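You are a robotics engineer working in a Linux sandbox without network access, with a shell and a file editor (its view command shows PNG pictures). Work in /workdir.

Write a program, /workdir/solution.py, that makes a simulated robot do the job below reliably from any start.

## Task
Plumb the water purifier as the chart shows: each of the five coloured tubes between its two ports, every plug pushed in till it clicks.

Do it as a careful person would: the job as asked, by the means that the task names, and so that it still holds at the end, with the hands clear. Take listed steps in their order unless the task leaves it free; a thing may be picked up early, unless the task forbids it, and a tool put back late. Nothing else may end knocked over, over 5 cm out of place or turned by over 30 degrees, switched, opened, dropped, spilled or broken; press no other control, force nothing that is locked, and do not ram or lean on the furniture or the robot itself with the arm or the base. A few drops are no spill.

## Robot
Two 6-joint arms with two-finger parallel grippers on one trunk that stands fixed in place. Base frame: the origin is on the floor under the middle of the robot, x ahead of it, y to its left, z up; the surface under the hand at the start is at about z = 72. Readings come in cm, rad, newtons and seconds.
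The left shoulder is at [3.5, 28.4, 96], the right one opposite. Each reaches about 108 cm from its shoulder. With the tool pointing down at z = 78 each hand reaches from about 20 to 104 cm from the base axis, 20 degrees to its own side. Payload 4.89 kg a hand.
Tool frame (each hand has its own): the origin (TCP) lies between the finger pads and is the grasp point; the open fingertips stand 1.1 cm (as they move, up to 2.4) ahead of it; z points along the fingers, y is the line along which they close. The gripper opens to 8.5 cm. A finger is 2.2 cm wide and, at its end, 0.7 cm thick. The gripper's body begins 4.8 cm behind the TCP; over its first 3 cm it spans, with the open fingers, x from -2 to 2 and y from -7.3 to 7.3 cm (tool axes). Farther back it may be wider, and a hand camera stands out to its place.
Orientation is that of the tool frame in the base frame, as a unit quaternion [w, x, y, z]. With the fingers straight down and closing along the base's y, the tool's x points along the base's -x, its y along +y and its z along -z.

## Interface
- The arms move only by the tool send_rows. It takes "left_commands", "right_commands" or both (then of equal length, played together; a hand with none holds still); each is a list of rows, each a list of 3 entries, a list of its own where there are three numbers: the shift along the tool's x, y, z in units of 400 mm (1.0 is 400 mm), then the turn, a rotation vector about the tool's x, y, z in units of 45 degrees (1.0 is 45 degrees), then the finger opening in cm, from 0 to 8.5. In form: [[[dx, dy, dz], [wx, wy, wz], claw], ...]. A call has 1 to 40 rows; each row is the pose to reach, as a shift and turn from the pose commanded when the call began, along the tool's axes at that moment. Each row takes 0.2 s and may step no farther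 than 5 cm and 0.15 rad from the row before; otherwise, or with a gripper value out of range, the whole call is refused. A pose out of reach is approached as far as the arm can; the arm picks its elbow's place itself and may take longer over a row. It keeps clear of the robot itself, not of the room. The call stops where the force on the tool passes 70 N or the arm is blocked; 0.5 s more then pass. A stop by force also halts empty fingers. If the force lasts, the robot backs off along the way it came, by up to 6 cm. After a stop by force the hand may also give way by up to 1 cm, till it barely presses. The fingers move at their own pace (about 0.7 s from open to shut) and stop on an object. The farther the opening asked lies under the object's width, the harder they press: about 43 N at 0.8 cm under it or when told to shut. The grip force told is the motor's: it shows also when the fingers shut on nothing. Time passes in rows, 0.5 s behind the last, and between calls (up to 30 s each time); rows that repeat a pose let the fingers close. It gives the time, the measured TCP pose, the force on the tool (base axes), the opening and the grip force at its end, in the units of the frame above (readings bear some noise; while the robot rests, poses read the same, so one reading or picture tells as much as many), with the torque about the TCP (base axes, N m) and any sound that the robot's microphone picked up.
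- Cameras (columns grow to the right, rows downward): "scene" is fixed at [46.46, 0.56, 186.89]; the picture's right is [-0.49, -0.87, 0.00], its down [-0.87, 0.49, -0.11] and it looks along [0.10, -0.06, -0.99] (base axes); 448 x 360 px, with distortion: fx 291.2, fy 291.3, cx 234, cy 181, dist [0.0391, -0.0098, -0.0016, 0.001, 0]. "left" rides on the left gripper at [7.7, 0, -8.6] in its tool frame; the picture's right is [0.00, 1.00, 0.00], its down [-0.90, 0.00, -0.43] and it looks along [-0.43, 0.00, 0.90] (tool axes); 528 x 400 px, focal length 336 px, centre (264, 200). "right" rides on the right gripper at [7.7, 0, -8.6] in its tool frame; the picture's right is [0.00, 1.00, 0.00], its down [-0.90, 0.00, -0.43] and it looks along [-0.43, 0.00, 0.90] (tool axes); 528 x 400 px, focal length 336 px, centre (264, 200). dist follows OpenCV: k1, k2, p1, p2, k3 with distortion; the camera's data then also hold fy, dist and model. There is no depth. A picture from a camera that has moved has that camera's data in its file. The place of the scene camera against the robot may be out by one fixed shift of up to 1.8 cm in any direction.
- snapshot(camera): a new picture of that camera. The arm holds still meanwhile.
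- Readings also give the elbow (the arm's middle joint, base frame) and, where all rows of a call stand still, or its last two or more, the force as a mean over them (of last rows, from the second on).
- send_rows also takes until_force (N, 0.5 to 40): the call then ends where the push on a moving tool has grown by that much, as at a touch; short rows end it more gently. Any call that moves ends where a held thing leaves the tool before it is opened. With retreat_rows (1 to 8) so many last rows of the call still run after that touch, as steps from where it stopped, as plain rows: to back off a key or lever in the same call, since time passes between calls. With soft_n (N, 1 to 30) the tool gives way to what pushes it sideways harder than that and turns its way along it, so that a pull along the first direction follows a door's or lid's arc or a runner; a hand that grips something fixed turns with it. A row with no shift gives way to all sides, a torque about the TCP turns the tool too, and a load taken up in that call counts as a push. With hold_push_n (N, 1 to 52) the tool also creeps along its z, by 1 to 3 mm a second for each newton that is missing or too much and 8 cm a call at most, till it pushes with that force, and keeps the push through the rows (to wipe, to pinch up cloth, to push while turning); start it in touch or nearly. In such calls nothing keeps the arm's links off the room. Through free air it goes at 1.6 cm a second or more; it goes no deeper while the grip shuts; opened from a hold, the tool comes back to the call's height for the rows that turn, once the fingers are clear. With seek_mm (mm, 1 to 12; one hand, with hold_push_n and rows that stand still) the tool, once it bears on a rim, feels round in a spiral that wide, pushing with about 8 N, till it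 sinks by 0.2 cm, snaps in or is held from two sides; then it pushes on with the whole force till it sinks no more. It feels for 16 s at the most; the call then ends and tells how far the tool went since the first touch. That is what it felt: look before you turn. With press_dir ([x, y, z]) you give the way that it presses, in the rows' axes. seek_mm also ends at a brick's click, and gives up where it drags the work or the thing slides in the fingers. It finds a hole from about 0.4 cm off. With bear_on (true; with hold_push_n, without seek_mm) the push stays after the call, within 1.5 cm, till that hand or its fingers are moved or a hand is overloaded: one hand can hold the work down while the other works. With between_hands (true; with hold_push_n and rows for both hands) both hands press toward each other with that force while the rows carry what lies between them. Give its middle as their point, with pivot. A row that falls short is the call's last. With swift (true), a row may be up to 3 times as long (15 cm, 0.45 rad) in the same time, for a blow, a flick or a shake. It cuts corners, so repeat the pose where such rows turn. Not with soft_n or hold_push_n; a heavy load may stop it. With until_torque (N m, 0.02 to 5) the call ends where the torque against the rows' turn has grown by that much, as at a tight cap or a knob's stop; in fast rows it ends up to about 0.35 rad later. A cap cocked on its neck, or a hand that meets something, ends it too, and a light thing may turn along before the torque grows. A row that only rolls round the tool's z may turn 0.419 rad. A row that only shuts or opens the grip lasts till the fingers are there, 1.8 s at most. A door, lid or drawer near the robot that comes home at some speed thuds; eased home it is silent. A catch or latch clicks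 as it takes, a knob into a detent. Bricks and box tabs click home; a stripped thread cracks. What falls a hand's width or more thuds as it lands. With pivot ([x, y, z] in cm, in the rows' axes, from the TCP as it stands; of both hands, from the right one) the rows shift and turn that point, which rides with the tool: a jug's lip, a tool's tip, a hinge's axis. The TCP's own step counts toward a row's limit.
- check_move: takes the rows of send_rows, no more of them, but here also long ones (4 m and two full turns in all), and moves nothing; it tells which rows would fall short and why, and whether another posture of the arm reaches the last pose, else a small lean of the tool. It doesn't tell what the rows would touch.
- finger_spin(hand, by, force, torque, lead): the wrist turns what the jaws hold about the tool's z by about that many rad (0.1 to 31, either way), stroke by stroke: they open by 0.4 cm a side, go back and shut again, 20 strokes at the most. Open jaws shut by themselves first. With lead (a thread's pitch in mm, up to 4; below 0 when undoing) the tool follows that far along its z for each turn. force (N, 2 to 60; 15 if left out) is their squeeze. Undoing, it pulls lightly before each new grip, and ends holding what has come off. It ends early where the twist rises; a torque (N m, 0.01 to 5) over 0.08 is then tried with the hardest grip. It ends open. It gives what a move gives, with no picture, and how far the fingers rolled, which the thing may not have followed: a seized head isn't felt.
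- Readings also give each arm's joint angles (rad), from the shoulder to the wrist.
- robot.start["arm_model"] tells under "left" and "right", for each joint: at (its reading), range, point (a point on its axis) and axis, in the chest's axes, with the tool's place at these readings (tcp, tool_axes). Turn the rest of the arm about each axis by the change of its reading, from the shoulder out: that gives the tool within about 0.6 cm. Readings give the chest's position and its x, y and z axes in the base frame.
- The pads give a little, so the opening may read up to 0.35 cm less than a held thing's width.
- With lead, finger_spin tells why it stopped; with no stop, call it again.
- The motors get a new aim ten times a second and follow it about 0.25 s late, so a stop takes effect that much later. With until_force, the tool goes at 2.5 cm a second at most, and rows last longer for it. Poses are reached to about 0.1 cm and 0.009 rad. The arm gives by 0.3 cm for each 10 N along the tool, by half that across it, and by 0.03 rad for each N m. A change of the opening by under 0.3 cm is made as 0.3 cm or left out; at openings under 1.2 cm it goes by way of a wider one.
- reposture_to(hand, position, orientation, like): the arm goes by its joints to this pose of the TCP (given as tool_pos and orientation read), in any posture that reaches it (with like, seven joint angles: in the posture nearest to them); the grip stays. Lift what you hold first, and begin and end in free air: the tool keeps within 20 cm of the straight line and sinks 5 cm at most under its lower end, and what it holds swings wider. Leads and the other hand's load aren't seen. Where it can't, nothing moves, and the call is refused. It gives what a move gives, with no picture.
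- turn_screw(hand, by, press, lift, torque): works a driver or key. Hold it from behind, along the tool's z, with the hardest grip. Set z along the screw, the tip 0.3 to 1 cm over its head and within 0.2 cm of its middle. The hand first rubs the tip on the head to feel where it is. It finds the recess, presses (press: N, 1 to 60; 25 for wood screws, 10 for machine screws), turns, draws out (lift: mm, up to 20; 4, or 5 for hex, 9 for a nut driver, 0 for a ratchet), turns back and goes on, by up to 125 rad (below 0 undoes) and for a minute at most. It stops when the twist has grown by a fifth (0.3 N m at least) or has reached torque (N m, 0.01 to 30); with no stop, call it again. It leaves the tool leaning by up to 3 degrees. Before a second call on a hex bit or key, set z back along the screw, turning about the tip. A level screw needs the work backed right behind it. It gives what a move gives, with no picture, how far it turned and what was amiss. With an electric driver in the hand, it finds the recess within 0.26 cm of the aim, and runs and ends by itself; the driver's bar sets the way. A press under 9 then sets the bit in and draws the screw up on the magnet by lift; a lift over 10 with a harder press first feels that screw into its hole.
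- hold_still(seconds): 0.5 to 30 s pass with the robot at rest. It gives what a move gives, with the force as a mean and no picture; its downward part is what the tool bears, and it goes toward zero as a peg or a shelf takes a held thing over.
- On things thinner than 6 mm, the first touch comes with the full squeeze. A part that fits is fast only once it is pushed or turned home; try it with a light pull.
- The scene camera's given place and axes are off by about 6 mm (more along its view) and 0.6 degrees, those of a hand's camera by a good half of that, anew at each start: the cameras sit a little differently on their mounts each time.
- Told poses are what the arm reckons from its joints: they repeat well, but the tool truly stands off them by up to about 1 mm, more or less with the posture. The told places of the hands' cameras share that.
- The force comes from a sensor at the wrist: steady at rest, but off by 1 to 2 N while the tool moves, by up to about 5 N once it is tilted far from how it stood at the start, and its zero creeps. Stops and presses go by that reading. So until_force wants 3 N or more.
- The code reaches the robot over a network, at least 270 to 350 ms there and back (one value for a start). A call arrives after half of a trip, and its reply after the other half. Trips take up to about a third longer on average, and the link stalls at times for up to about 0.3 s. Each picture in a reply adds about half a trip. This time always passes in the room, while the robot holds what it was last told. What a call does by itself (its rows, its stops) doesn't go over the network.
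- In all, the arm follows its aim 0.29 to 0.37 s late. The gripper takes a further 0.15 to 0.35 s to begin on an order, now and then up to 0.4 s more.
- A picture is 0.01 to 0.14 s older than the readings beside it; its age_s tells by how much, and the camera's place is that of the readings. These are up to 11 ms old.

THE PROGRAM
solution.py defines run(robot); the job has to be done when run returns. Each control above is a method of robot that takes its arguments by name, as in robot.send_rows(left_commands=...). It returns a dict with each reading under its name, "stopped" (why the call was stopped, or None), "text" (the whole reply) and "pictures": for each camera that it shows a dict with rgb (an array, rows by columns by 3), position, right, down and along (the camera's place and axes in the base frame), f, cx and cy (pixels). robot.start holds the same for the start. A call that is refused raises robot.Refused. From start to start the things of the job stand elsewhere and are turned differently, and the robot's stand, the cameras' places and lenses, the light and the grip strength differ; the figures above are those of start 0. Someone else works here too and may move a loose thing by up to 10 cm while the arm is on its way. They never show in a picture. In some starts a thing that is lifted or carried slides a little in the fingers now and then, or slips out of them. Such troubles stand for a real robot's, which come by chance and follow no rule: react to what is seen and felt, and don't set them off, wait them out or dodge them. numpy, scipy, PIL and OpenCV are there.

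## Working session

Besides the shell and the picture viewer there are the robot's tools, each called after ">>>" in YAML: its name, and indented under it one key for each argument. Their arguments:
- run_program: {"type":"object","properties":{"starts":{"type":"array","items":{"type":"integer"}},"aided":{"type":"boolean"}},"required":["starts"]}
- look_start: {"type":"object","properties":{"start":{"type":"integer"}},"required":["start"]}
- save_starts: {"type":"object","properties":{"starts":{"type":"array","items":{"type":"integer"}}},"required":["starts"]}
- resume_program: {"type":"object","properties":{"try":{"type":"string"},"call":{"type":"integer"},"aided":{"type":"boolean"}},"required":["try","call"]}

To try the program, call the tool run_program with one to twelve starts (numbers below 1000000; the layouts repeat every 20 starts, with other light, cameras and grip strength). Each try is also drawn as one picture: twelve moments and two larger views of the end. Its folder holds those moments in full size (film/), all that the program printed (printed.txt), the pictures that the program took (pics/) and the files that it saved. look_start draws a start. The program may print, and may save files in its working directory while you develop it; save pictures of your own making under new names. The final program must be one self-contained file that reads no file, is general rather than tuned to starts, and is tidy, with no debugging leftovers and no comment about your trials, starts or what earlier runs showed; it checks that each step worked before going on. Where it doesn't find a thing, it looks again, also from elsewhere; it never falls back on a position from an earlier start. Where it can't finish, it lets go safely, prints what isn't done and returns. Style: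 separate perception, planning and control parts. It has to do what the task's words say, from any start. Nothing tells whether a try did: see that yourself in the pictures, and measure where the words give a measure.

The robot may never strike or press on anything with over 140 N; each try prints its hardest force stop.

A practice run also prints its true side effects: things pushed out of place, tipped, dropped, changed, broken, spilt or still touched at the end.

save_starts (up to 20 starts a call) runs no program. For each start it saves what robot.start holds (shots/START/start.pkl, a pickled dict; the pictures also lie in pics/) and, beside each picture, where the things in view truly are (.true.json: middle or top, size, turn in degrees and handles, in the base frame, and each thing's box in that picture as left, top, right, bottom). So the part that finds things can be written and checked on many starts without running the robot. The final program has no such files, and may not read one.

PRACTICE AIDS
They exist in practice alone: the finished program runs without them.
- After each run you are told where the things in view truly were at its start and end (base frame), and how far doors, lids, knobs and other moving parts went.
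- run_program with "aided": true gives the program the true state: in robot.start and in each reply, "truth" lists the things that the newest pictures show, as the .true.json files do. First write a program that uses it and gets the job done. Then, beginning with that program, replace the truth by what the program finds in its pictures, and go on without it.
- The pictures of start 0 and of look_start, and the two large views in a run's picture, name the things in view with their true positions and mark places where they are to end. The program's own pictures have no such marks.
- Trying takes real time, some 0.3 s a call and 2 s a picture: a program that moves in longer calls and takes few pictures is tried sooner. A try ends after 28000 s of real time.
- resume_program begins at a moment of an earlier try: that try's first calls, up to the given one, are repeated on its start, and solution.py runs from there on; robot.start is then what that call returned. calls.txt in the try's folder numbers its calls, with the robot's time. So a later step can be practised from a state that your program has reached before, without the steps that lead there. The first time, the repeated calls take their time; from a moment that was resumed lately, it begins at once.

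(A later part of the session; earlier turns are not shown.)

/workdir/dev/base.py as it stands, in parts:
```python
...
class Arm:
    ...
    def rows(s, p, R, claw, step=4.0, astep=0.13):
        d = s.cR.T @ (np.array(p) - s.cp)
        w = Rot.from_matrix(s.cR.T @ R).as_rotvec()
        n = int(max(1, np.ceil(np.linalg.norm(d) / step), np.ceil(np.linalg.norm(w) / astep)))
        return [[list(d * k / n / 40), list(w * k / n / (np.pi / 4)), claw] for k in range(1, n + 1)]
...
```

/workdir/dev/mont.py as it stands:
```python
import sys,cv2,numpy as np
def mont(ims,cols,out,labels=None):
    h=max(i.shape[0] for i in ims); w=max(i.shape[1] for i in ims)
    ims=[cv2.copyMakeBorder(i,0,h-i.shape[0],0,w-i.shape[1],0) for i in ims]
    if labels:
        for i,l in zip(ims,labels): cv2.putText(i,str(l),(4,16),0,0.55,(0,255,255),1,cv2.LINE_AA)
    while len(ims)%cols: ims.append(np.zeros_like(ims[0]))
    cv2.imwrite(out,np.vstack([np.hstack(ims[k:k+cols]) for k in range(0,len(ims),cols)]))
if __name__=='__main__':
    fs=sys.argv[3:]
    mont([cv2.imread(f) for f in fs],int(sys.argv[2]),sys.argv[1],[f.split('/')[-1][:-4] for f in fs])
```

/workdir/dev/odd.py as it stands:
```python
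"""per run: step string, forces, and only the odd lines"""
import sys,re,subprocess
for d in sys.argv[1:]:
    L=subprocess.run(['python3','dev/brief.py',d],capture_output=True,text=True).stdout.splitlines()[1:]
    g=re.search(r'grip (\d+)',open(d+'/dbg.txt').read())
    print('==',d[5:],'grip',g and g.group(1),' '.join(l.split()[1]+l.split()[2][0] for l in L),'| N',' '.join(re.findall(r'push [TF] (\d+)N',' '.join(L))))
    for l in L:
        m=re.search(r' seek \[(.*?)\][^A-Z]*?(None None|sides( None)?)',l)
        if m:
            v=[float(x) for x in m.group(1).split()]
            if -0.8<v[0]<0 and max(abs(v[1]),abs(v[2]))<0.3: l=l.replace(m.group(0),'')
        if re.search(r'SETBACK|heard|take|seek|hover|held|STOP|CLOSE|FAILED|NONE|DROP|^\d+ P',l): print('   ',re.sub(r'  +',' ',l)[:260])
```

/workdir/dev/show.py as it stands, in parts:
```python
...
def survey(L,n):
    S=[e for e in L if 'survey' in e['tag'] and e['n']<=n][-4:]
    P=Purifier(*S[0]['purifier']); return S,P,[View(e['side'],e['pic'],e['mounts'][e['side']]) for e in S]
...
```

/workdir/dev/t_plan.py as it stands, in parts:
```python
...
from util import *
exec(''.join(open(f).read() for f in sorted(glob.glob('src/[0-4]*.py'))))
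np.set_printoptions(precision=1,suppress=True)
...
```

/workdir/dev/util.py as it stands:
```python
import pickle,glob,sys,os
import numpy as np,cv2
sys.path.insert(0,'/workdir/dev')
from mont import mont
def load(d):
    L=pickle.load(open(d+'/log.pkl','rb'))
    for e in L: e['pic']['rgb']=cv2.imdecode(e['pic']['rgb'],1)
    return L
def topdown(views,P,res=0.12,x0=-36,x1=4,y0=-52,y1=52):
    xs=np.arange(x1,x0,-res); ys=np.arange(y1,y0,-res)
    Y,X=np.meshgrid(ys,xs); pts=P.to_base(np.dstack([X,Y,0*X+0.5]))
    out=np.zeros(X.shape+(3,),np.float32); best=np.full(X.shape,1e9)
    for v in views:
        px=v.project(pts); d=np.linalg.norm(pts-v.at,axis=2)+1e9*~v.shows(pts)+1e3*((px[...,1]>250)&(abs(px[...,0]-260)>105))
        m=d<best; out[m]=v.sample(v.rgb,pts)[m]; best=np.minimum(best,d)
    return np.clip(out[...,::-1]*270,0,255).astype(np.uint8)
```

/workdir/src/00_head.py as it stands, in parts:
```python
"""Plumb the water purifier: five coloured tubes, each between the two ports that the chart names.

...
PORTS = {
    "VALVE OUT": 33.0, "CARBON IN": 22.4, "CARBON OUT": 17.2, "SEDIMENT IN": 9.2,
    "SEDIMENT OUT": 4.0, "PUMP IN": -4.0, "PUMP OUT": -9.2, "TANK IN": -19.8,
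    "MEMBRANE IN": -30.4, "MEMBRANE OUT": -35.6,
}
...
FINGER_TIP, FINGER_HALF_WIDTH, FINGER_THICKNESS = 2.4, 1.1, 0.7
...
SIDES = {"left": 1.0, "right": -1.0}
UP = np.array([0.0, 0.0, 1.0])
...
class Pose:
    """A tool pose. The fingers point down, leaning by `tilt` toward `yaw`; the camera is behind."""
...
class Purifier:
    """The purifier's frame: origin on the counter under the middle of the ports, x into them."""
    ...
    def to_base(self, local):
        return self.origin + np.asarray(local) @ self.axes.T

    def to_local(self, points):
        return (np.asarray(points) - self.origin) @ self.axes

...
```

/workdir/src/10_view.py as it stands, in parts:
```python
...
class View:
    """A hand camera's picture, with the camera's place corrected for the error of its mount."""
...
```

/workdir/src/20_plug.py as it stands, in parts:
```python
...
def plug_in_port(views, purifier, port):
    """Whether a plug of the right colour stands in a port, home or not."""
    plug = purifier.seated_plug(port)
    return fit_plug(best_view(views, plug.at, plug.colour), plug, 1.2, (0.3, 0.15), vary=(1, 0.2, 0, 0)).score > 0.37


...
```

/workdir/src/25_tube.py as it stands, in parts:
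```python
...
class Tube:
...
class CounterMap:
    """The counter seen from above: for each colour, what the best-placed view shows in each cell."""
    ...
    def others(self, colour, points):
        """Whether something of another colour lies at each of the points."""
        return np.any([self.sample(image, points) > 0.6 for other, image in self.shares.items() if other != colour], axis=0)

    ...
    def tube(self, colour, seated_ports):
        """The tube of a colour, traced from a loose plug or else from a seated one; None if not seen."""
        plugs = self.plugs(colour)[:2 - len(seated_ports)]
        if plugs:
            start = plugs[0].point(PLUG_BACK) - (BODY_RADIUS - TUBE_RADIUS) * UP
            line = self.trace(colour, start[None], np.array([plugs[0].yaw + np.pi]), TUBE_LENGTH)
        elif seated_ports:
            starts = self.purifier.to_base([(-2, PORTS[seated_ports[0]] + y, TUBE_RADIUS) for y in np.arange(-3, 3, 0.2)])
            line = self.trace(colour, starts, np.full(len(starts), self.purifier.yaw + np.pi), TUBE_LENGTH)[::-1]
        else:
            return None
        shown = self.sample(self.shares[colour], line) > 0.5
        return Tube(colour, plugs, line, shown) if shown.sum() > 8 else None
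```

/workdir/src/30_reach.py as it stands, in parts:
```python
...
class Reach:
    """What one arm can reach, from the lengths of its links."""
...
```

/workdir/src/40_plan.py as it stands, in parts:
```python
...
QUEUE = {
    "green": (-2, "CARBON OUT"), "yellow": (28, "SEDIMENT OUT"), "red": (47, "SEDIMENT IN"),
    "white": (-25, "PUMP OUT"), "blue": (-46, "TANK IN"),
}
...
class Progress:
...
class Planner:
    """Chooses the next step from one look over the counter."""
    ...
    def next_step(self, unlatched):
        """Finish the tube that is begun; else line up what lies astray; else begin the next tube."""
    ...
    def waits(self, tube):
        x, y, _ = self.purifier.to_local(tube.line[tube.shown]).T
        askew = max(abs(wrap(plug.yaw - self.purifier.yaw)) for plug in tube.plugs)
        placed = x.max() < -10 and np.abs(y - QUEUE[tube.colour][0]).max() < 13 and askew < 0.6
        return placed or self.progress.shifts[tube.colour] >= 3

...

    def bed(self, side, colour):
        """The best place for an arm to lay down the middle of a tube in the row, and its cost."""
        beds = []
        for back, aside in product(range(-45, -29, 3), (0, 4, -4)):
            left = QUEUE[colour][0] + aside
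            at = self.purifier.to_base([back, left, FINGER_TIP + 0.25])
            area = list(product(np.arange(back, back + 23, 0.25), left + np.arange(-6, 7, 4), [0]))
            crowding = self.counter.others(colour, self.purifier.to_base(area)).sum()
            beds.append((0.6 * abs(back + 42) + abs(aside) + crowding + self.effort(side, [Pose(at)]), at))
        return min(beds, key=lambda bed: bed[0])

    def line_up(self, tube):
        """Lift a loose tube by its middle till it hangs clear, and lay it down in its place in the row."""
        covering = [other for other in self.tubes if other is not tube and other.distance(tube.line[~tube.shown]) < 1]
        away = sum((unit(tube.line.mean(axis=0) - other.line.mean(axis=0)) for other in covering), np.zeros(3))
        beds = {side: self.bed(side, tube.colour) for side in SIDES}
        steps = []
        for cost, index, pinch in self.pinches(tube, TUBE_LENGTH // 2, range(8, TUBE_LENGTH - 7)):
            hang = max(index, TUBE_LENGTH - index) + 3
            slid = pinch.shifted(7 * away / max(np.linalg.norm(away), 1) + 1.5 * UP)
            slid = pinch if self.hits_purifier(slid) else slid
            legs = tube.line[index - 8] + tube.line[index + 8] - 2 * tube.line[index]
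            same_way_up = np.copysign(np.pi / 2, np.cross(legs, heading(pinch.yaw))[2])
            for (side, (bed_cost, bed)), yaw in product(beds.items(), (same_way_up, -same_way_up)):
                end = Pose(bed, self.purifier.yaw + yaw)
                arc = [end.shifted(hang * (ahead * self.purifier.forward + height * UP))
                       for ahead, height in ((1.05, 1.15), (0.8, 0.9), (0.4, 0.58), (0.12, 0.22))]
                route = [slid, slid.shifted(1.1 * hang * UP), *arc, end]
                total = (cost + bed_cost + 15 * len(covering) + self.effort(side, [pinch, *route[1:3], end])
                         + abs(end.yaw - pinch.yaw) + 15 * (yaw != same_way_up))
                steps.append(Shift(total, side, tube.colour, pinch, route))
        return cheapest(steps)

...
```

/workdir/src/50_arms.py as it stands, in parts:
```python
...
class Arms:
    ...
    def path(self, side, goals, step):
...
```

>>> run_program:
  starts: [15,18,0,1,6,16,31,2]
  aided: true

```text
start 15: the program ran to its end; ended at 1046 s after 462 calls; force stops 0; side effects: none; picture: runs/017_start15/film.png
truly, at the start (base frame, cm): red tube middle [62.9, -0.8, 72.4]; red plug middle [70.4, 8.7, 72.7], turned -64.0 degrees; red plug middle [75.5, -0.3, 72.7], turned -65.0 degrees; yellow tube middle [57.2, -29.9, 72.4]; yellow plug middle [64.5, -19.9, 72.7], turned -61.0 degrees; yellow plug middle [69.6, -29.0, 72.7], turned -61.0 degrees; green tube middle [62.0, 29.5, 72.4]; green plug middle [74.3, 28.8, 72.7], turned -118.0 degrees; green plug middle [69.5, 19.6, 72.7], turned -118.0 degrees; white tube middle [61.9, -47.6, 72.4]; white plug middle [68.3, -37.0, 72.7], turned -56.0 degrees; white plug middle [74.1, -45.6,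 72.7], turned -56.0 degrees; blue tube middle [64.9, -12.9, 72.4]; blue plug middle [74.7, -5.1, 72.7], turned -75.0 degrees; blue plug middle [76.9, -15.2, 72.7], turned -76.0 degrees
truly, at the end (base frame, cm): red tube middle [68.9, 11.2, 75.1]; red plug middle [78.7, 23.0, 76.5], turned -90.0 degrees; red plug middle [78.7, -0.6, 76.5], turned -91.0 degrees; yellow tube middle [68.2, 3.6, 74.7]; yellow plug middle [78.6, 12.6, 76.5], turned -90.0 degrees; yellow plug middle [78.7, -5.8, 76.5], turned -91.0 degrees; green tube middle [68.4, -3.1, 74.5]; green plug middle [78.6, 7.4, 76.5], turned -89.0 degrees; green plug middle [78.6, -13.8, 76.5], turned -91.0 degrees; white tube middle [68.5, -29.5, 74.6]; white plug middle [78.7, -19.0, 76.5], turned -89.0 degrees; white plug middle [78.7, -40.2, 76.5], turned -91.0 degrees; blue tube middle [67.9, -37.4, 74.7]; blue plug middle [78.7, -29.6, 76.5], turned -90.0 degrees; blue plug middle [78.6, -45.4, 76.5], turned -91.0 degrees
Done: all ten plugs clicked home and are seen in their ports.
real 1101 s, cpu 54 s

start 18: the program ran to its end; ended at 1246 s after 507 calls; force stops 0; side effects: none; picture: runs/017_start18/film.png
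truly, at the start (base frame, cm): red tube middle [59.8, -2.0, 72.5]; red plug middle [65.5, 8.9, 72.8], turned -53.0 degrees; red plug middle [72.1, 0.5, 72.7], turned -54.0 degrees; yellow tube middle [59.8, -14.6, 72.6]; yellow plug middle [72.2, -9.8, 72.7], turned -91.0 degrees; yellow plug middle [69.8, -21.9, 72.8], turned -100.0 degrees; green tube middle [63.6, 41.8, 72.4]; green plug middle [76.0, 41.5, 72.7], turned -116.0 degrees; green plug middle [71.4, 32.2, 72.7], turned -116.0 degrees; white tube middle [67.2, -23.1, 72.4]; white plug middle [79.2, -20.2, 72.7], turned -102.0 degrees; white plug middle [77.2, -30.4, 72.7], turned -101.0 degrees; blue tube middle [67.9, 8.3, 72.4]; blue plug middle [79.1, 13.6, 72.7], turned -89.0 degrees; blue plug middle [79.2, 3.2, 72.7], turned -89.0 degrees
truly, at the end (base frame, cm): red tube middle [73.8, 21.3, 75.0]; red plug middle [83.7, 33.0, 76.5], turned -90.0 degrees; red plug middle [83.7, 9.5, 76.5], turned -91.0 degrees; yellow tube middle [73.1, 13.4, 74.6]; yellow plug middle [83.6, 22.6, 76.5], turned -89.0 degrees; yellow plug middle [83.6, 4.3, 76.5], turned -91.0 degrees; green tube middle [73.6, 6.8, 74.5]; green plug middle [83.7, 17.4, 76.5], turned -89.0 degrees; green plug middle [83.7, -3.7, 76.5], turned -91.0 degrees; white tube middle [73.6, -19.5, 74.7]; white plug middle [83.7, -9.0, 76.5], turned -89.0 degrees; white plug middle [83.8, -30.2, 76.5], turned -90.0 degrees; blue tube middle [72.9, -27.5, 74.7]; blue plug middle [83.6, -19.6, 76.5], turned -90.0 degrees; blue plug middle [83.8, -35.4, 76.5], turned -90.0 degrees
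Done: all ten plugs clicked home and are seen in their ports.
real 1286 s, cpu 56 s

start 0: the program ran to its end; ended at 1347 s after 526 calls; force stops 0; side effects: none; picture: runs/017_start0/film.png
truly, at the start (base frame, cm): red tube middle [56.4, 10.2, 72.6]; red plug middle [65.4, 18.6, 72.7], turned -69.0 degrees; red plug middle [67.5, 11.7, 72.8], turned -55.0 degrees; yellow tube middle [50.1, -22.0, 72.4]; yellow plug middle [59.6, -14.0, 72.7], turned -74.0 degrees; yellow plug middle [62.4, -24.0, 72.7], turned -74.0 degrees; green tube middle [53.3, 31.8, 72.4]; green plug middle [65.3, 34.9, 72.7], turned -100.0 degrees; green plug middle [63.5, 24.7, 72.7], turned -100.0 degrees; white tube middle [59.3, -31.0, 72.4]; white plug middle [70.8, -25.3, 72.7], turned -92.0 degrees; white plug middle [70.4, -35.7, 72.7], turned -92.0 degrees; blue tube middle [58.4, 0.7, 72.6]; blue plug middle [70.0, 2.9, 72.7], turned -105.0 degrees; blue plug middle [68.9, -6.0, 72.7], turned -100.0 degrees
truly, at the end (base frame, cm): red tube middle [63.8, 16.4, 75.4]; red plug middle [73.7, 4.5, 76.5], turned 89.0 degrees; red plug middle [73.7, 28.0, 76.5], turned 90.0 degrees; yellow tube middle [63.1, 8.5, 74.7]; yellow plug middle [73.7, 17.6, 76.5], turned -90.0 degrees; yellow plug middle [73.7, -0.7, 76.5], turned -91.0 degrees; green tube middle [63.6, 1.9, 74.6]; green plug middle [73.7, 12.4, 76.5], turned -89.0 degrees; green plug middle [73.7, -8.7, 76.5], turned -91.0 degrees; white tube middle [63.5, -24.1, 74.9]; white plug middle [73.7, -35.1, 76.5], turned 90.0 degrees; white plug middle [73.7, -14.0, 76.5], turned 91.0 degrees; blue tube middle [62.9, -32.4, 74.7]; blue plug middle [73.6, -24.6, 76.5], turned -90.0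 degrees; blue plug middle [73.7, -40.4, 76.5], turned -90.0 degrees
Done: all ten plugs clicked home and are seen in their ports.
real 1413 s, cpu 56 s

start 1: the program ran to its end; ended at 1605 s after 616 calls; force stops 0; side effects: none; picture: runs/017_start1/film.png
truly, at the start (base frame, cm): red tube middle [69.9, 19.8, 72.4]; red plug middle [81.1, 25.1, 72.7], turned -90.0 degrees; red plug middle [81.2, 14.7, 72.7], turned -90.0 degrees; yellow tube middle [73.0, 6.1, 72.6]; yellow plug middle [87.0, 4.0, 72.7], turned -119.0 degrees; yellow plug middle [74.6, -7.2, 72.8], turned -147.0 degrees; green tube middle [71.9, 41.3, 72.4]; green plug middle [82.7, 47.3, 72.7], turned -86.0 degrees; green plug middle [83.5, 37.0, 72.7], turned -85.0 degrees; white tube middle [71.1, -21.8, 72.4]; white plug middle [83.2, -19.3, 72.7], turned -103.0 degrees; white plug middle [80.8, -29.5, 72.7], turned -103.0 degrees; blue tube middle [70.9, 8.2, 72.4]; blue plug middle [82.8, 10.4, 72.7], turned -104.0 degrees; blue plug middle [81.1, 3.3, 72.7], turned -89.0 degrees
truly, at the end (base frame, cm): red tube middle [78.8, 26.3, 75.4]; red plug middle [88.7, 14.4, 76.5], turned 89.0 degrees; red plug middle [88.7, 38.0, 76.5], turned 90.0 degrees; yellow tube middle [78.1, 18.2, 74.6]; yellow plug middle [88.6, 27.6, 76.5], turned -90.0 degrees; yellow plug middle [88.7, 9.2, 76.5], turned -90.0 degrees; green tube middle [78.5, 11.8, 74.5]; green plug middle [88.6, 22.4, 76.5], turned -89.0 degrees; green plug middle [88.7, 1.2, 76.5], turned -91.0 degrees; white tube middle [78.6, -14.6, 74.6]; white plug middle [88.7, -4.0, 76.5], turned -90.0 degrees; white plug middle [88.7, -25.2, 76.5], turned -91.0 degrees; blue tube middle [77.9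, -22.4, 74.6]; blue plug middle [88.6, -14.6, 76.5], turned -90.0 degrees; blue plug middle [88.7, -30.4, 76.5], turned -90.0 degrees
Done: all ten plugs clicked home and are seen in their ports.
real 1651 s, cpu 72 s

start 6: the program ran to its end; ended at 1011 s after 461 calls; force stops 0; side effects: none; picture: runs/017_start6/film.png
truly, at the start (base frame, cm): red tube middle [63.6, -3.6, 72.9]; red plug middle [69.8, 6.9, 72.8], turned -56.0 degrees; red plug middle [76.4, -2.1, 72.8], turned -61.0 degrees; yellow tube middle [54.4, -13.5, 72.8]; yellow plug middle [65.8, -10.7, 72.9], turned -102.0 degrees; yellow plug middle [65.1, -19.1, 72.7], turned -94.0 degrees; green tube middle [69.0, 36.2, 72.4]; green plug middle [81.4, 36.5, 72.7], turned -114.0 degrees; green plug middle [77.2, 26.9, 72.7], turned -114.0 degrees; white tube middle [57.3, -27.1, 72.4]; white plug middle [69.3, -24.2, 72.7], turned -101.0 degrees; white plug middle [67.3, -34.4, 72.7], turned -101.0 degrees; blue tube middle [63.8, -3.7, 72.4]; blue plug middle [75.6, 1.8, 72.7], turned -88.0 degrees; blue plug middle [74.3, -10.0, 72.7], turned -93.0 degrees
truly, at the end (base frame, cm): red tube middle [68.9, 16.0, 75.1]; red plug middle [78.7, 28.0, 76.5], turned -90.0 degrees; red plug middle [78.7, 4.4, 76.5], turned -91.0 degrees; yellow tube middle [68.2, 8.6, 74.6]; yellow plug middle [78.7, 17.6, 76.5], turned -90.0 degrees; yellow plug middle [78.7, -0.8, 76.5], turned -91.0 degrees; green tube middle [68.6, 1.8, 74.4]; green plug middle [78.7, 12.4, 76.5], turned -89.0 degrees; green plug middle [78.7, -8.8, 76.5], turned -91.0 degrees; white tube middle [68.5, -24.6, 74.7]; white plug middle [78.6, -14.0, 76.5], turned -89.0 degrees; white plug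 middle [78.7, -35.2, 76.5], turned -90.0 degrees; blue tube middle [54.7, 48.6, 72.4]; blue plug middle [60.9, 39.6, 72.8], turned -173.0 degrees; blue plug middle [56.0, 36.7, 72.8], turned -151.0 degrees
Not done: the blue tube is not plugged into MEMBRANE OUT.
Not done: the blue tube is not plugged into TANK IN.
real 1046 s, cpu 56 s

start 16: the program ran to its end; ended at 1397 s after 573 calls; force stops 0; side effects: none; picture: runs/017_start16/film.png
truly, at the start (base frame, cm): red tube middle [64.4, 6.6, 72.4]; red plug middle [73.2, 14.6, 72.7], turned -75.0 degrees; red plug middle [77.0, 4.9, 72.7], turned -75.0 degrees; yellow tube middle [58.0, -6.3, 72.4]; yellow plug middle [70.9, -7.3, 72.7], turned -116.0 degrees; yellow plug middle [64.8, -15.9, 72.7], turned -116.0 degrees; green tube middle [73.5, 40.4, 72.4]; green plug middle [85.8, 40.7, 72.7], turned -113.0 degrees; green plug middle [81.7, 31.1, 72.7], turned -113.0 degrees; white tube middle [61.6, -22.2, 72.4]; white plug middle [73.9, -23.6, 72.7], turned -121.0 degrees; white plug middle [68.5, -32.5, 72.7], turned -121.0 degrees; blue tube middle [68.4, -10.3, 72.6]; blue plug middle [80.1, -8.2, 72.8], turned -100.0 degrees; blue plug middle [78.3, -18.4, 72.7], turned -100.0 degrees
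truly, at the end (base frame, cm): red tube middle [73.8, 16.2, 75.0]; red plug middle [83.7, 28.0, 76.5], turned -90.0 degrees; red plug middle [83.7, 4.5, 76.5], turned -91.0 degrees; yellow tube middle [73.1, 8.5, 74.6]; yellow plug middle [83.7, 17.6, 76.5], turned -90.0 degrees; yellow plug middle [83.7, -0.7, 76.5], turned -91.0 degrees; green tube middle [73.5, 1.8, 74.5]; green plug middle [83.6, 12.4, 76.5], turned -89.0 degrees; green plug middle [83.7, -8.8, 76.5], turned -90.0 degrees; white tube middle [73.8, -26.1, 74.6]; white plug middle [83.7, -14.0, 76.5], turned -88.0 degrees; white plug middle [83.7, -35.2, 76.5], turned -90.0 degrees; blue tube middle [73.6, -29.8, 74.7]; blue plug middle [83.6, -24.6, 76.5], turned -90.0 degrees; blue plug middle [83.7, -40.4, 76.5], turned -90.0 degrees
Done: all ten plugs clicked home and are seen in their ports.
real 1510 s, cpu 62 s

start 31: the program ran to its end; ended at 1105 s after 454 calls; force stops 0; side effects: none; picture: runs/017_start31/film.png
truly, at the start (base frame, cm): red tube middle [51.4, 14.4, 72.6]; red plug middle [60.2, 23.0, 72.7], turned -69.0 degrees; red plug middle [63.3, 14.3, 72.8], turned -65.0 degrees; yellow tube middle [52.0, -11.3, 72.4]; yellow plug middle [64.4, -10.5, 72.7], turned -111.0 degrees; yellow plug middle [60.7, -20.2, 72.7], turned -111.0 degrees; green tube middle [49.5, 40.2, 72.4]; green plug middle [61.9, 40.3, 72.7], turned -114.0 degrees; green plug middle [57.6, 30.8, 72.7], turned -114.0 degrees; white tube middle [55.7, -39.0, 72.4]; white plug middle [66.9, -33.8, 72.7], turned -90.0 degrees; white plug middle [67.0, -44.2, 72.7], turned -90.0 degrees; blue tube middle [55.1, 7.4, 72.4]; blue plug middle [67.5, 5.8, 72.7], turned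 -122.0 degrees; blue plug middle [61.8, -2.9, 72.7], turned -121.0 degrees
truly, at the end (base frame, cm): red tube middle [58.9, 21.2, 74.9]; red plug middle [68.7, 33.0, 76.5], turned -90.0 degrees; red plug middle [68.7, 9.4, 76.5], turned -91.0 degrees; yellow tube middle [58.2, 13.3, 74.5]; yellow plug middle [68.6, 22.6, 76.5], turned -90.0 degrees; yellow plug middle [68.7, 4.2, 76.5], turned -90.0 degrees; green tube middle [58.6, 6.8, 74.3]; green plug middle [68.7, 17.4, 76.5], turned -89.0 degrees; green plug middle [68.7, -3.8, 76.5], turned -90.0 degrees; white tube middle [58.5, -19.6, 74.6]; white plug middle [68.7, -9.0, 76.5], turned -89.0 degrees; white plug middle [68.6, -30.2, 76.5], turned -91.0 degrees; blue tube middle [57.9, -27.6, 74.7]; blue plug middle [68.7, -19.6, 76.5], turned -90.0 degrees; blue plug middle [68.6, -35.4, 76.5], turned -90.0 degrees
Done: all ten plugs clicked home and are seen in their ports.
real 1131 s, cpu 49 s

start 2: the program ran to its end; ended at 1443 s after 555 calls; force stops 0; side effects: none; picture: runs/017_start2/film.png
truly, at the start (base frame, cm): red tube middle [60.9, 10.4, 72.4]; red plug middle [72.4, 15.0, 72.7], turned -93.0 degrees; red plug middle [71.8, 4.6, 72.7], turned -93.0 degrees; yellow tube middle [63.5, -21.2, 72.7]; yellow plug middle [75.1, -23.5, 72.8], turned -125.0 degrees; yellow plug middle [71.6, -29.6, 72.7], turned -112.0 degrees; green tube middle [61.5, 26.5, 72.4]; green plug middle [71.9, 33.1, 72.7], turned -82.0 degrees; green plug middle [73.3, 22.8, 72.7], turned -82.0 degrees; white tube middle [62.5, -46.7, 72.4]; white plug middle [74.2, -42.7, 72.7], turned -96.0 degrees; white plug middle [73.1, -53.1, 72.7], turned -96.0 degrees; blue tube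 middle [58.9, -12.5, 72.4]; blue plug middle [66.3, -2.6, 72.7], turned -62.0 degrees; blue plug middle [71.2, -11.8, 72.7], turned -62.0 degrees
truly, at the end (base frame, cm): red tube middle [68.7, 11.3, 75.4]; red plug middle [78.6, -0.5, 76.5], turned 89.0 degrees; red plug middle [78.7, 23.0, 76.5], turned 90.0 degrees; yellow tube middle [68.2, 3.5, 74.7]; yellow plug middle [78.7, 12.6, 76.5], turned -90.0 degrees; yellow plug middle [78.7, -5.8, 76.5], turned -91.0 degrees; green tube middle [68.5, -3.2, 74.5]; green plug middle [78.6, 7.4, 76.5], turned -89.0 degrees; green plug middle [78.6, -13.7, 76.5], turned -91.0 degrees; white tube middle [68.6, -29.6, 74.6]; white plug middle [78.7, -19.0, 76.5], turned -89.0 degrees; white plug middle [78.8, -40.1, 76.5], turned -91.0 degrees; blue tube middle [68.0, -37.4, 74.7]; blue plug middle [78.7, -29.6, 76.5], turned -89.0 degrees; blue plug middle [78.8, -45.4, 76.5], turned -90.0 degrees
Done: all ten plugs clicked home and are seen in their ports.
real 1506 s, cpu 67 s
```

```bash
cd /workdir && python3 dev/odd.py runs/017_start6 | cut -c1-230; python3 dev/odd.py runs/017_start{15,18,0,1,16,31,2} | grep -v "INJECTED DROP after . \(heard thud \)\?CARRY FAILED None [-0-9.]* \[.*\] SETBACK$" | cut -c1-250
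```

```text
== 017_start6 grip 29 Sy Sg Sr Fg Fg Fg Sg Fg Fy Fy Sy Fy Fr Fr Sr Fr Sr Sr Fr Fw Fw Fw NN NN NN NN NN | N 11 12 11 20 17 12 17
    56 S red (-10,12,35°) (-3,3,33°) l c9.3 INJECTED DROP after 3 CARRY FAILED None 0.0 [-0.2 -0.3 0.5] SETBACK
    95 F green (-23,-4,-88°) INJECTED DROP after 2 heard thud CARRY FAILED None 0.0 [-0.8 0.1 0.4] SETBACK
    113 F green (-5,0,-24°) INJECTED DROP after 3 CARRY FAILED None 0.0 [-0.5 -0.2 -0.1] SETBACK
    131 S green (-3,0,-22°) r c1.4 INJECTED DROP after 2 CARRY FAILED None 0.0 [ 0.3 -0.1 0.6] SETBACK
    189 F yellow (-20,25,81°) INJECTED DROP after 2 CARRY FAILED None 0.0 [-0.6 0.8 0.6] SETBACK
    268 F red (-17,30,72°) INJECTED DROP after 2 CARRY FAILED None 0.0 [-0.1 0.5 -0.1] SETBACK
    301 F red (-6,29,38°) INJECTED DROP after 2 heard thud CARRY FAILED None 0.0 [-0.7 0. -0.2] SETBACK
    319 S red (-3,26,21°) l c11.5 INJECTED DROP after 3 CARRY FAILED None 0.0 [-0.1 0. 0. ] SETBACK
    396 F white (-12,-29,-53°) INJECTED DROP after 3 CARRY FAILED None 0.0 [-0.8 -0.7 0.1] SETBACK
    437 N NONE blue hid3 (-24,42,-62°) (-19,45,-84°)
    443 N NONE blue (-19,45,-83°) (-24,42,-62°)
    449 N NONE blue (-24,42,-62°) (-19,45,-83°)
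    455 N NONE blue (-24,41,-61°) (-19,45,-83°)
    461 N NONE blue hid2 (-24,42,-62°) (-19,45,-83°)
== 017_start15 grip 31 Sb Sw Sr Sg Sy Sw Fg Sg Sg Fg Fg Fg Fy Fy Sy Sy Sy Fy Fr Fr Fw Fw Fb Fb | N 21 16 18 22 16 10 16
    87 S yellow hid1 (-15,-10,29°) (-10,-19,29°) r c19.2 heard thud
    264 S yellow (-3,19,17°) l c2.4 take short 0.51 width 0.00 grip 23 SETBACK
    277 S yellow (-3,20,19°) l c8.8 take short 0.49 width 0.16 grip 31 SETBACK
== 017_start18 grip 40 Sy Sw Sr Sb Sg Sr Fg Sg Sg Sg Fg Fg Fg Fy Fy Fr Fr Fw Sw Sw Fw Fw Fw Fb Fb Fb | N 13 14 22 18 20 16 20
    88 S green hid1 (-13,32,-26°) (-9,41,-27°) l c15.8 heard thud
== 017_start0 grip 43 Sy Sw Sb Sb Sr Sr Sr Sb Sw Sw Sw Sg Fg Fg Fy Fy Fw Fw Fb Fb NN Sr Sr Sr Fr Fr Fr | N 13 19 11 12 29 20 19 24 19
    174 S white (-26,-18,-168°) (-24,-31,-163°) r c-1.5 INJECTED DROP after 3 heard thud, thud CARRY FAILED None 0.0 [ 0. -0.3 0.4] SETBACK
    207 S green hid3 (-9,40,-11°) (-11,29,-9°) l c16.5 heard thud
    312 F white (-22,-28,-26°) (-31,-38,-29°) seek [-0.51 -0.06 -0.31] it sank and bears again, or is held from two sides push T 29N@0.05
    362 F blue (-21,-44,30°) (-24,-37,17°) seek [-0.08 0.09 -0.07] None snap
    404 N NONE 
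== 017_start1 grip 38 Sr Sr Sw Sy Sb Sg Fg Sg Sg Sg Fg Fg Fg Fy Sy Fy Sy Fy Fy Sy Fy Fy Sy Fy Fy Sr Fr Fr Fw Fw Fb Fb | N 18 23 27 25 23 20 11 21
== 017_start16 grip 31 Sb Sw Sr Sy Sg Fg Fg Fy Sy Sy Sy Fy Fy Fr Fr Sr Sr Fr Fr Fw Fw Fb Fb Sb Sb Sb Sb Sb Sb Fb | N 17 12 14 13 17 12 16 21 22 13
    478 S blue (-6,-30,1°) r c-2.3 take short 0.48 width 0.51 grip 32
    493 S blue hid1 (-4,-27,26° 0.65) r c-0.7 take short 0.53 width 0.51 grip 32 CARRY FAILED stopped in row 2 (right hand): the force on the tool changed by as much as was asked; the command SETBACK
    524 S blue (-5,-28,19° 0.59) r c-0.9 take short 0.49 width 0.29 grip 32 SETBACK
== 017_start31 grip 38 Sw Sw Sy Sg Sr Sb Fg Sg Sg Fg Fg Fg Fy Fy Fr Fr Fw Fw Fb Fb Sb Sb Fb | N 15 19 20 22 11 27 16
    272 F red (-15,51,-7°) (-16,39,-9°) held true-est [ 0.31 -0.01 0.16] yaw -0 tilt 90 score 0.00 push T 22N@-0.42
== 017_start2 grip 37 Sw Sr Sr Sr Sw Sw Sw Sw Sw Sy Sb Sy Sy Sg Fg Fg Fy Fy Sy Fy Fr Fr Sr Fr Fr Fw Fw Fb Fb | N 21 14 10 14 21 25 18
    171 S yellow (-8,-20,-23°) (-4,-14,-36°) l c6.5 INJECTED DROP after 3 heard thud, thud CARRY FAILED None 0.0 [0.2 0.2 0.9] SETBACK
    421 F red (-30,60,41°) (-22,44,13°) seek [ 0.07 0. -0.14] it sank and bears again, or is held from two sides snap
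```

```bash
cd /workdir && cat > /tmp/t.py <<'E'
import sys,time; sys.path.insert(0,'dev')
from util import *
exec(''.join(open(f).read() for f in sorted(glob.glob('src/[0-4]*.py'))))
L=load('runs/017_start0'); rows=[]
for n in (404,410):
    S=[e for e in L if 'survey' in e['tag'] and e['n']<=n][-4:]; P=Purifier(*S[0]['purifier']); V=[View(e['side'],e['pic'],e['mounts'][e['side']]) for e in S]
    print(P,[(t['name'],np.round(t['centre']).tolist()) for t in S[-1]['truth']+S[0]['truth']+S[1]['truth']+S[2]['truth'] if 'red' in t['name']][:3])
    B=Purifier(np.array([0,0,71.9]),0)
    im=topdown(V,B,0.16,0,90,-100,100)
    for y in range(-100,100,20): cv2.putText(im,str(y),(int((100-y)/.16),12),0,.4,(0,255,255)); cv2.line(im,(int((100-y)/.16),0),(int((100-y)/.16),20),(0,255,255))
    for x in range(0,90,10): cv2.putText(im,str(x),(0,int((90-x)/.16)),0,.4,(0,255,255))
    rows.append(im)
cv2.imwrite('v/m.png',np.vstack(rows))
E
python3 /tmp/t.py; python3 dev/brief.py runs/017_start0 | grep -E "^[0-9]+ (S red|N)" | cut -c1-200
```

```text
Purifier(origin=array([74.54295505, -4.66038878, 71.96586103]), yaw=np.float64(-0.004103154120145469)) [('red tube', [54.0, 63.0, 72.0]), ('red plug', [57.0, 52.0, 73.0]), ('red plug', [55.0, 52.0, 73.0])]
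Purifier(origin=array([74.54295505, -4.66038878, 71.96586103]), yaw=np.float64(-0.004103154120145469)) [('red tube', [54.0, 63.0, 72.0]), ('red plug', [57.0, 52.0, 73.0]), ('red plug', [55.0, 52.0, 73.0])]
89 S red (-13,18,54°) (-2,6,32°) l c2.4
105 S red (-21,46,3°) (-22,55,174° 0.59) l c-3.3 INJECTED DROP after 2 CARRY FAILED None 0.0 [0.2 1.  0.7] SETBACK
122 S red hid2 (-40,56,-172°) (-37,45,-166°) l c-0.7 INJECTED DROP after 2 heard thud CARRY FAILED None 0.0 [0.  0.8 0.5] SETBACK
404 N NONE 
410 S red hid28 (-20,57,-61°) (-18,57,-96°) l c0.7
426 S red (-18,43,-45°) (-40,36,-95°) l c-5.4 INJECTED DROP after 2 CARRY FAILED None 0.0 [ 0.4  0.9 -0.3] SETBACK
443 S red (-40,53,111°) (-28,57,104°) l c-3.5
```

View /workdir/v/m.png

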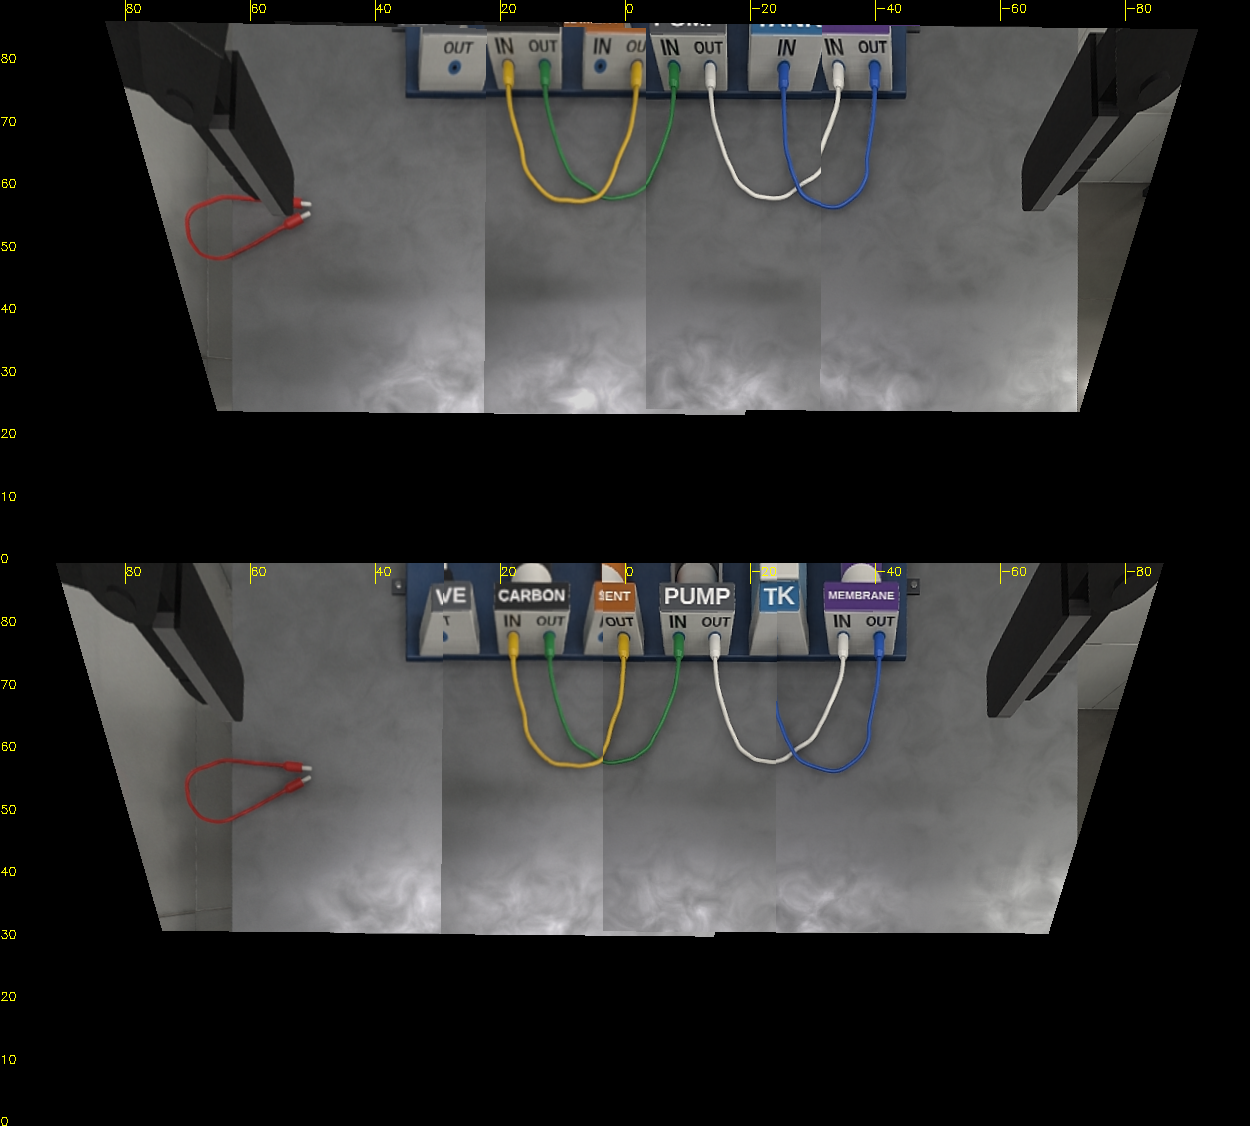

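```bash
cd /workdir && grep -E "SHIFT|thud" runs/017_start15/dbg.txt | head -7 | cut -c1-120; grep -E "SHIFT|thud" runs/017_start18/dbg.txt | head -7 | cut -c1-120; cat > dev/maps.py <<'E'
import sys; sys.path.insert(0,'dev')
from show import *
ims=[]
for a in sys.argv[1:]:
    d,ns=a.split(':'); L=load('runs/'+d)
    for n in ns.split(','):
        S,P,V=survey(L,int(n)); ims.append(topdown(V,P,0.2,-55,3,-66,66))
mont(ims,2,'v/m.png')
E
python3 dev/maps.py 017_start15:71,87,103 017_start18:72,88,104
```

```text
[24 26s] SHIFT blue right cost -3.2 [-22.  -5.] 91° -> [-45. -46.] 90°
[40 65s] SHIFT white right cost -0.3 [-23. -43.] -53° -> [-42. -25.] -90°
[55 100s] SHIFT red left cost 1.1 [-23.   6.] -53° -> [-45.  47.] -90°
[71 137s] SHIFT green left cost 2.8 [-22.  43.] -117° -> [-42.  -2.] -90°
[87 176s] SHIFT yellow right cost 19.2 [-28. -24.] -63° -> [-42.  28.] -90°
[93 198s] heard thud
[103 214s] SHIFT white right cost -6.0 [-37. -18.] -103° -> [-42. -25.] -90°
[24 28s] SHIFT yellow left cost -1.2 [-31. -14.] -107° -> [-42.  28.] -90°
[40 68s] SHIFT white right cost -4.6 [-25. -22.] -96° -> [-42. -25.] -90°
[55 104s] SHIFT red left cost -0.4 [-31.  -6.] 130° -> [-42.  47.] 90°
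[71 145s] SHIFT blue right cost -3.7 [-24.   8.] 84° -> [-42. -46.] 90°
[88 187s] SHIFT green left cost 15.8 [-28.  45.] -112° -> [-42.  -2.] -90°
[94 211s] heard thud
[104 227s] SHIFT red left cost -7.7 [-35.  37.] -48° -> [-42.  47.] -90°
```

View /workdir/v/m.png

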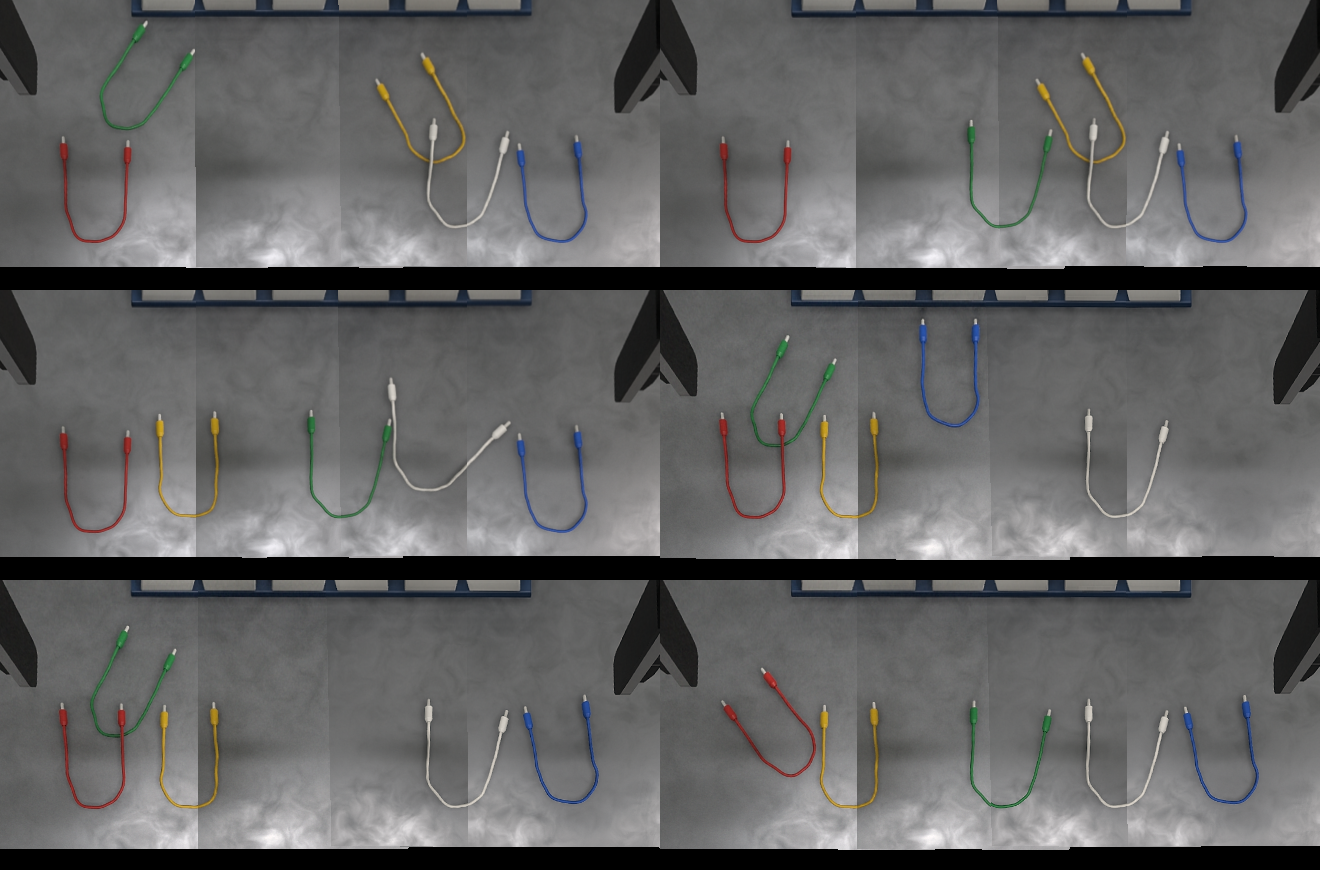

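```bash
cd /workdir && cat > dev/ed.py <<'E'
def sub(p,a,b):
    s=open(p).read(); assert s.count(a)==1,(p,a,s.count(a)); open(p,'w').write(s.replace(a,b))
def between(p,a,b,new):
    s=open(p).read(); i=s.index(a); j=s.index(b,i) if b else len(s); open(p,'w').write(s[:i]+new+s[j:])
E
python3 - <<'E'
import sys; sys.path.insert(0,'dev')
from ed import *
between('src/40_plan.py',"    def bed(self","    def line_up(self",'''    def bed(self, side, colour):
        """Where an arm best lays the middle of a tube, and the cost: its place in the row, else a stopover."""
        place = QUEUE[colour][0]
        lefts = [(abs(aside), place + aside) for aside in (0, 4, -4)]
        lefts += [(15 + 30 * self.progress.shifts[colour] + 0.2 * abs(left - place), left) for left in range(-45, 46, 15)]
        beds = []
        for back, (cost, left) in product(range(-45, -29, 3), lefts):
            at = self.purifier.to_base([back, left, FINGER_TIP + 0.25])
            area = list(product(np.arange(back, back + 23, 0.25), left + np.arange(-6, 7, 3), [0]))
            crowding = self.counter.others(colour, self.purifier.to_base(area)).sum()
            effort = self.effort(side, [Pose(at), Pose(at + 25 * (self.purifier.forward + UP))])
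            beds.append((cost + 0.6 * abs(back + 42) + crowding + 35 * (crowding > 1) + effort, at))
        return min(beds, key=lambda bed: bed[0])

''')
sub('src/25_tube.py',"        return Tube(colour, plugs, line, shown) if shown.sum() > 8 else None","        sure = any(plug.score > 0.7 for plug in plugs)\n        return Tube(colour, plugs, line, shown) if shown.sum() > (2 if sure else 8) else None")
E
cat > dev/t_at.py <<'E'
"""t_at.py run:n[:seated colours] -> options"""
import sys; sys.path.insert(0,'dev')
from show import *
for a in sys.argv[1:]:
    d,ns,*se=a.split(':'); L=load('runs/'+d); st=pickle.load(open('shots/%d/start.pkl'%(int(d.split('start')[1])%20),'rb'))
    for n in ns.split(','):
        S,P,V=survey(L,int(n)); pr=Progress(); pr.seated={p for p in PORTS if plug_in_port(V,P,p)}; t0=time.time()
        pl=Planner(CounterMap(V,P),{s:Reach(st,s) for s in SIDES},pr); s=pl.next_step([])
        print(d,n,'%.1fs'%(time.time()-t0),[(t.colour[0],(lambda s:s and (s.side[0],round(float(s.cost)),*P.to_local(s.route[-1].at)[:2].round().astype(int).tolist()))(pl.line_up(t))) for t in pl.tubes if not pl.waits(t)],'->',s and (type(s).__name__,s.colour))
E
python3 dev/t_at.py 017_start15:24,40 017_start18:24,40,55 017_start6:24,437 017_start0:24,404 016_start11:24,39,55 016_start10:24 016_start14:24
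```

```text
017_start15 24 2.8s [('g', ('l', 5, -45, -2)), ('y', ('r', 6, -42, 28)), ('r', ('l', 3, -45, 51)), ('w', ('r', 9, -42, -45)), ('b', ('r', -2, -45, -50))] -> ('Shift', 'blue')
017_start15 40 2.6s [('g', ('l', 5, -45, -2)), ('y', ('r', 6, -42, 28)), ('r', ('l', 3, -45, 51)), ('w', ('r', 14, -33, -45))] -> ('Shift', 'red')
017_start18 24 2.7s [('g', ('l', 16, -42, 30)), ('y', ('l', -1, -42, 28)), ('r', ('l', 19, -45, 30)), ('w', ('r', 15, -42, -29)), ('b', ('r', 14, -42, -46))] -> ('Shift', 'yellow')
017_start18 40 2.5s [('g', ('l', 16, -42, 45)), ('r', ('r', 29, -42, -45)), ('w', ('r', -5, -42, -25)), ('b', ('r', 14, -42, -46))] -> ('Shift', 'white')
017_start18 55 2.6s [('g', ('l', 16, -42, 45)), ('r', ('l', 1, -42, 51)), ('b', ('r', 14, -42, -46))] -> ('Shift', 'red')
017_start6 24 2.5s [('g', ('l', 17, -42, 15)), ('y', ('l', -1, -42, 28)), ('r', ('l', 41, -42, 47)), ('b', ('r', 62, -42, -46))] -> ('Shift', 'yellow')
017_start6 437 1.2s [('b', ('l', 28, -42, -15))] -> ('Shift', 'blue')
017_start0 24 2.6s [('g', ('l', 16, -42, 30)), ('y', ('r', 20, -42, -15)), ('r', ('l', 16, -39, 51)), ('w', ('r', 11, -39, -30)), ('b', ('r', 12, -39, -46))] -> ('Shift', 'white')
017_start0 404 1.2s [] -> None
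016_start11 24 2.6s [('g', ('l', 6, -45, 2)), ('y', ('r', 8, -45, 28)), ('r', ('l', 21, -45, 15)), ('w', ('r', -3, -39, -25)), ('b', ('r', 44, -45, 0))] -> ('Shift', 'white')
016_start11 39 2.5s [('g', ('l', 6, -45, 2)), ('y', ('r', 9, -45, 28)), ('r', ('l', 21, -45, 15)), ('b', ('r', 19, -33, -46))] -> ('Shift', 'green')
016_start11 55 2.4s [('g', ('l', 3, -45, -2)), ('r', ('l', 21, -45, 15)), ('b', ('r', 19, -33, -46))] -> ('Shift', 'green')
016_start10 24 2.8s [('g', ('l', 15, -45, -2)), ('y', ('l', 29, -42, 45)), ('r', ('l', -7, -42, 47)), ('w', ('r', 1, -42, -29)), ('b', ('r', -3, -42, -46))] -> ('Shift', 'red')Traceback (most recent call last):
  File "/workdir/dev/t_at.py", line 7, in <module>
    S,P,V=survey(L,int(n)); pr=Progress(); pr.seated={p for p in PORTS if plug_in_port(V,P,p)}; t0=time.time()
          ~~~~~~^^^^^^^^^^
  File "/workdir/dev/show.py", line 8, in survey
    P=Purifier(*S[0]['purifier']); return S,P,[View(e['side'],e['pic'],e['mounts'][e['side']]) for e in S]
                ~^^^
IndexError: list index out of range
```

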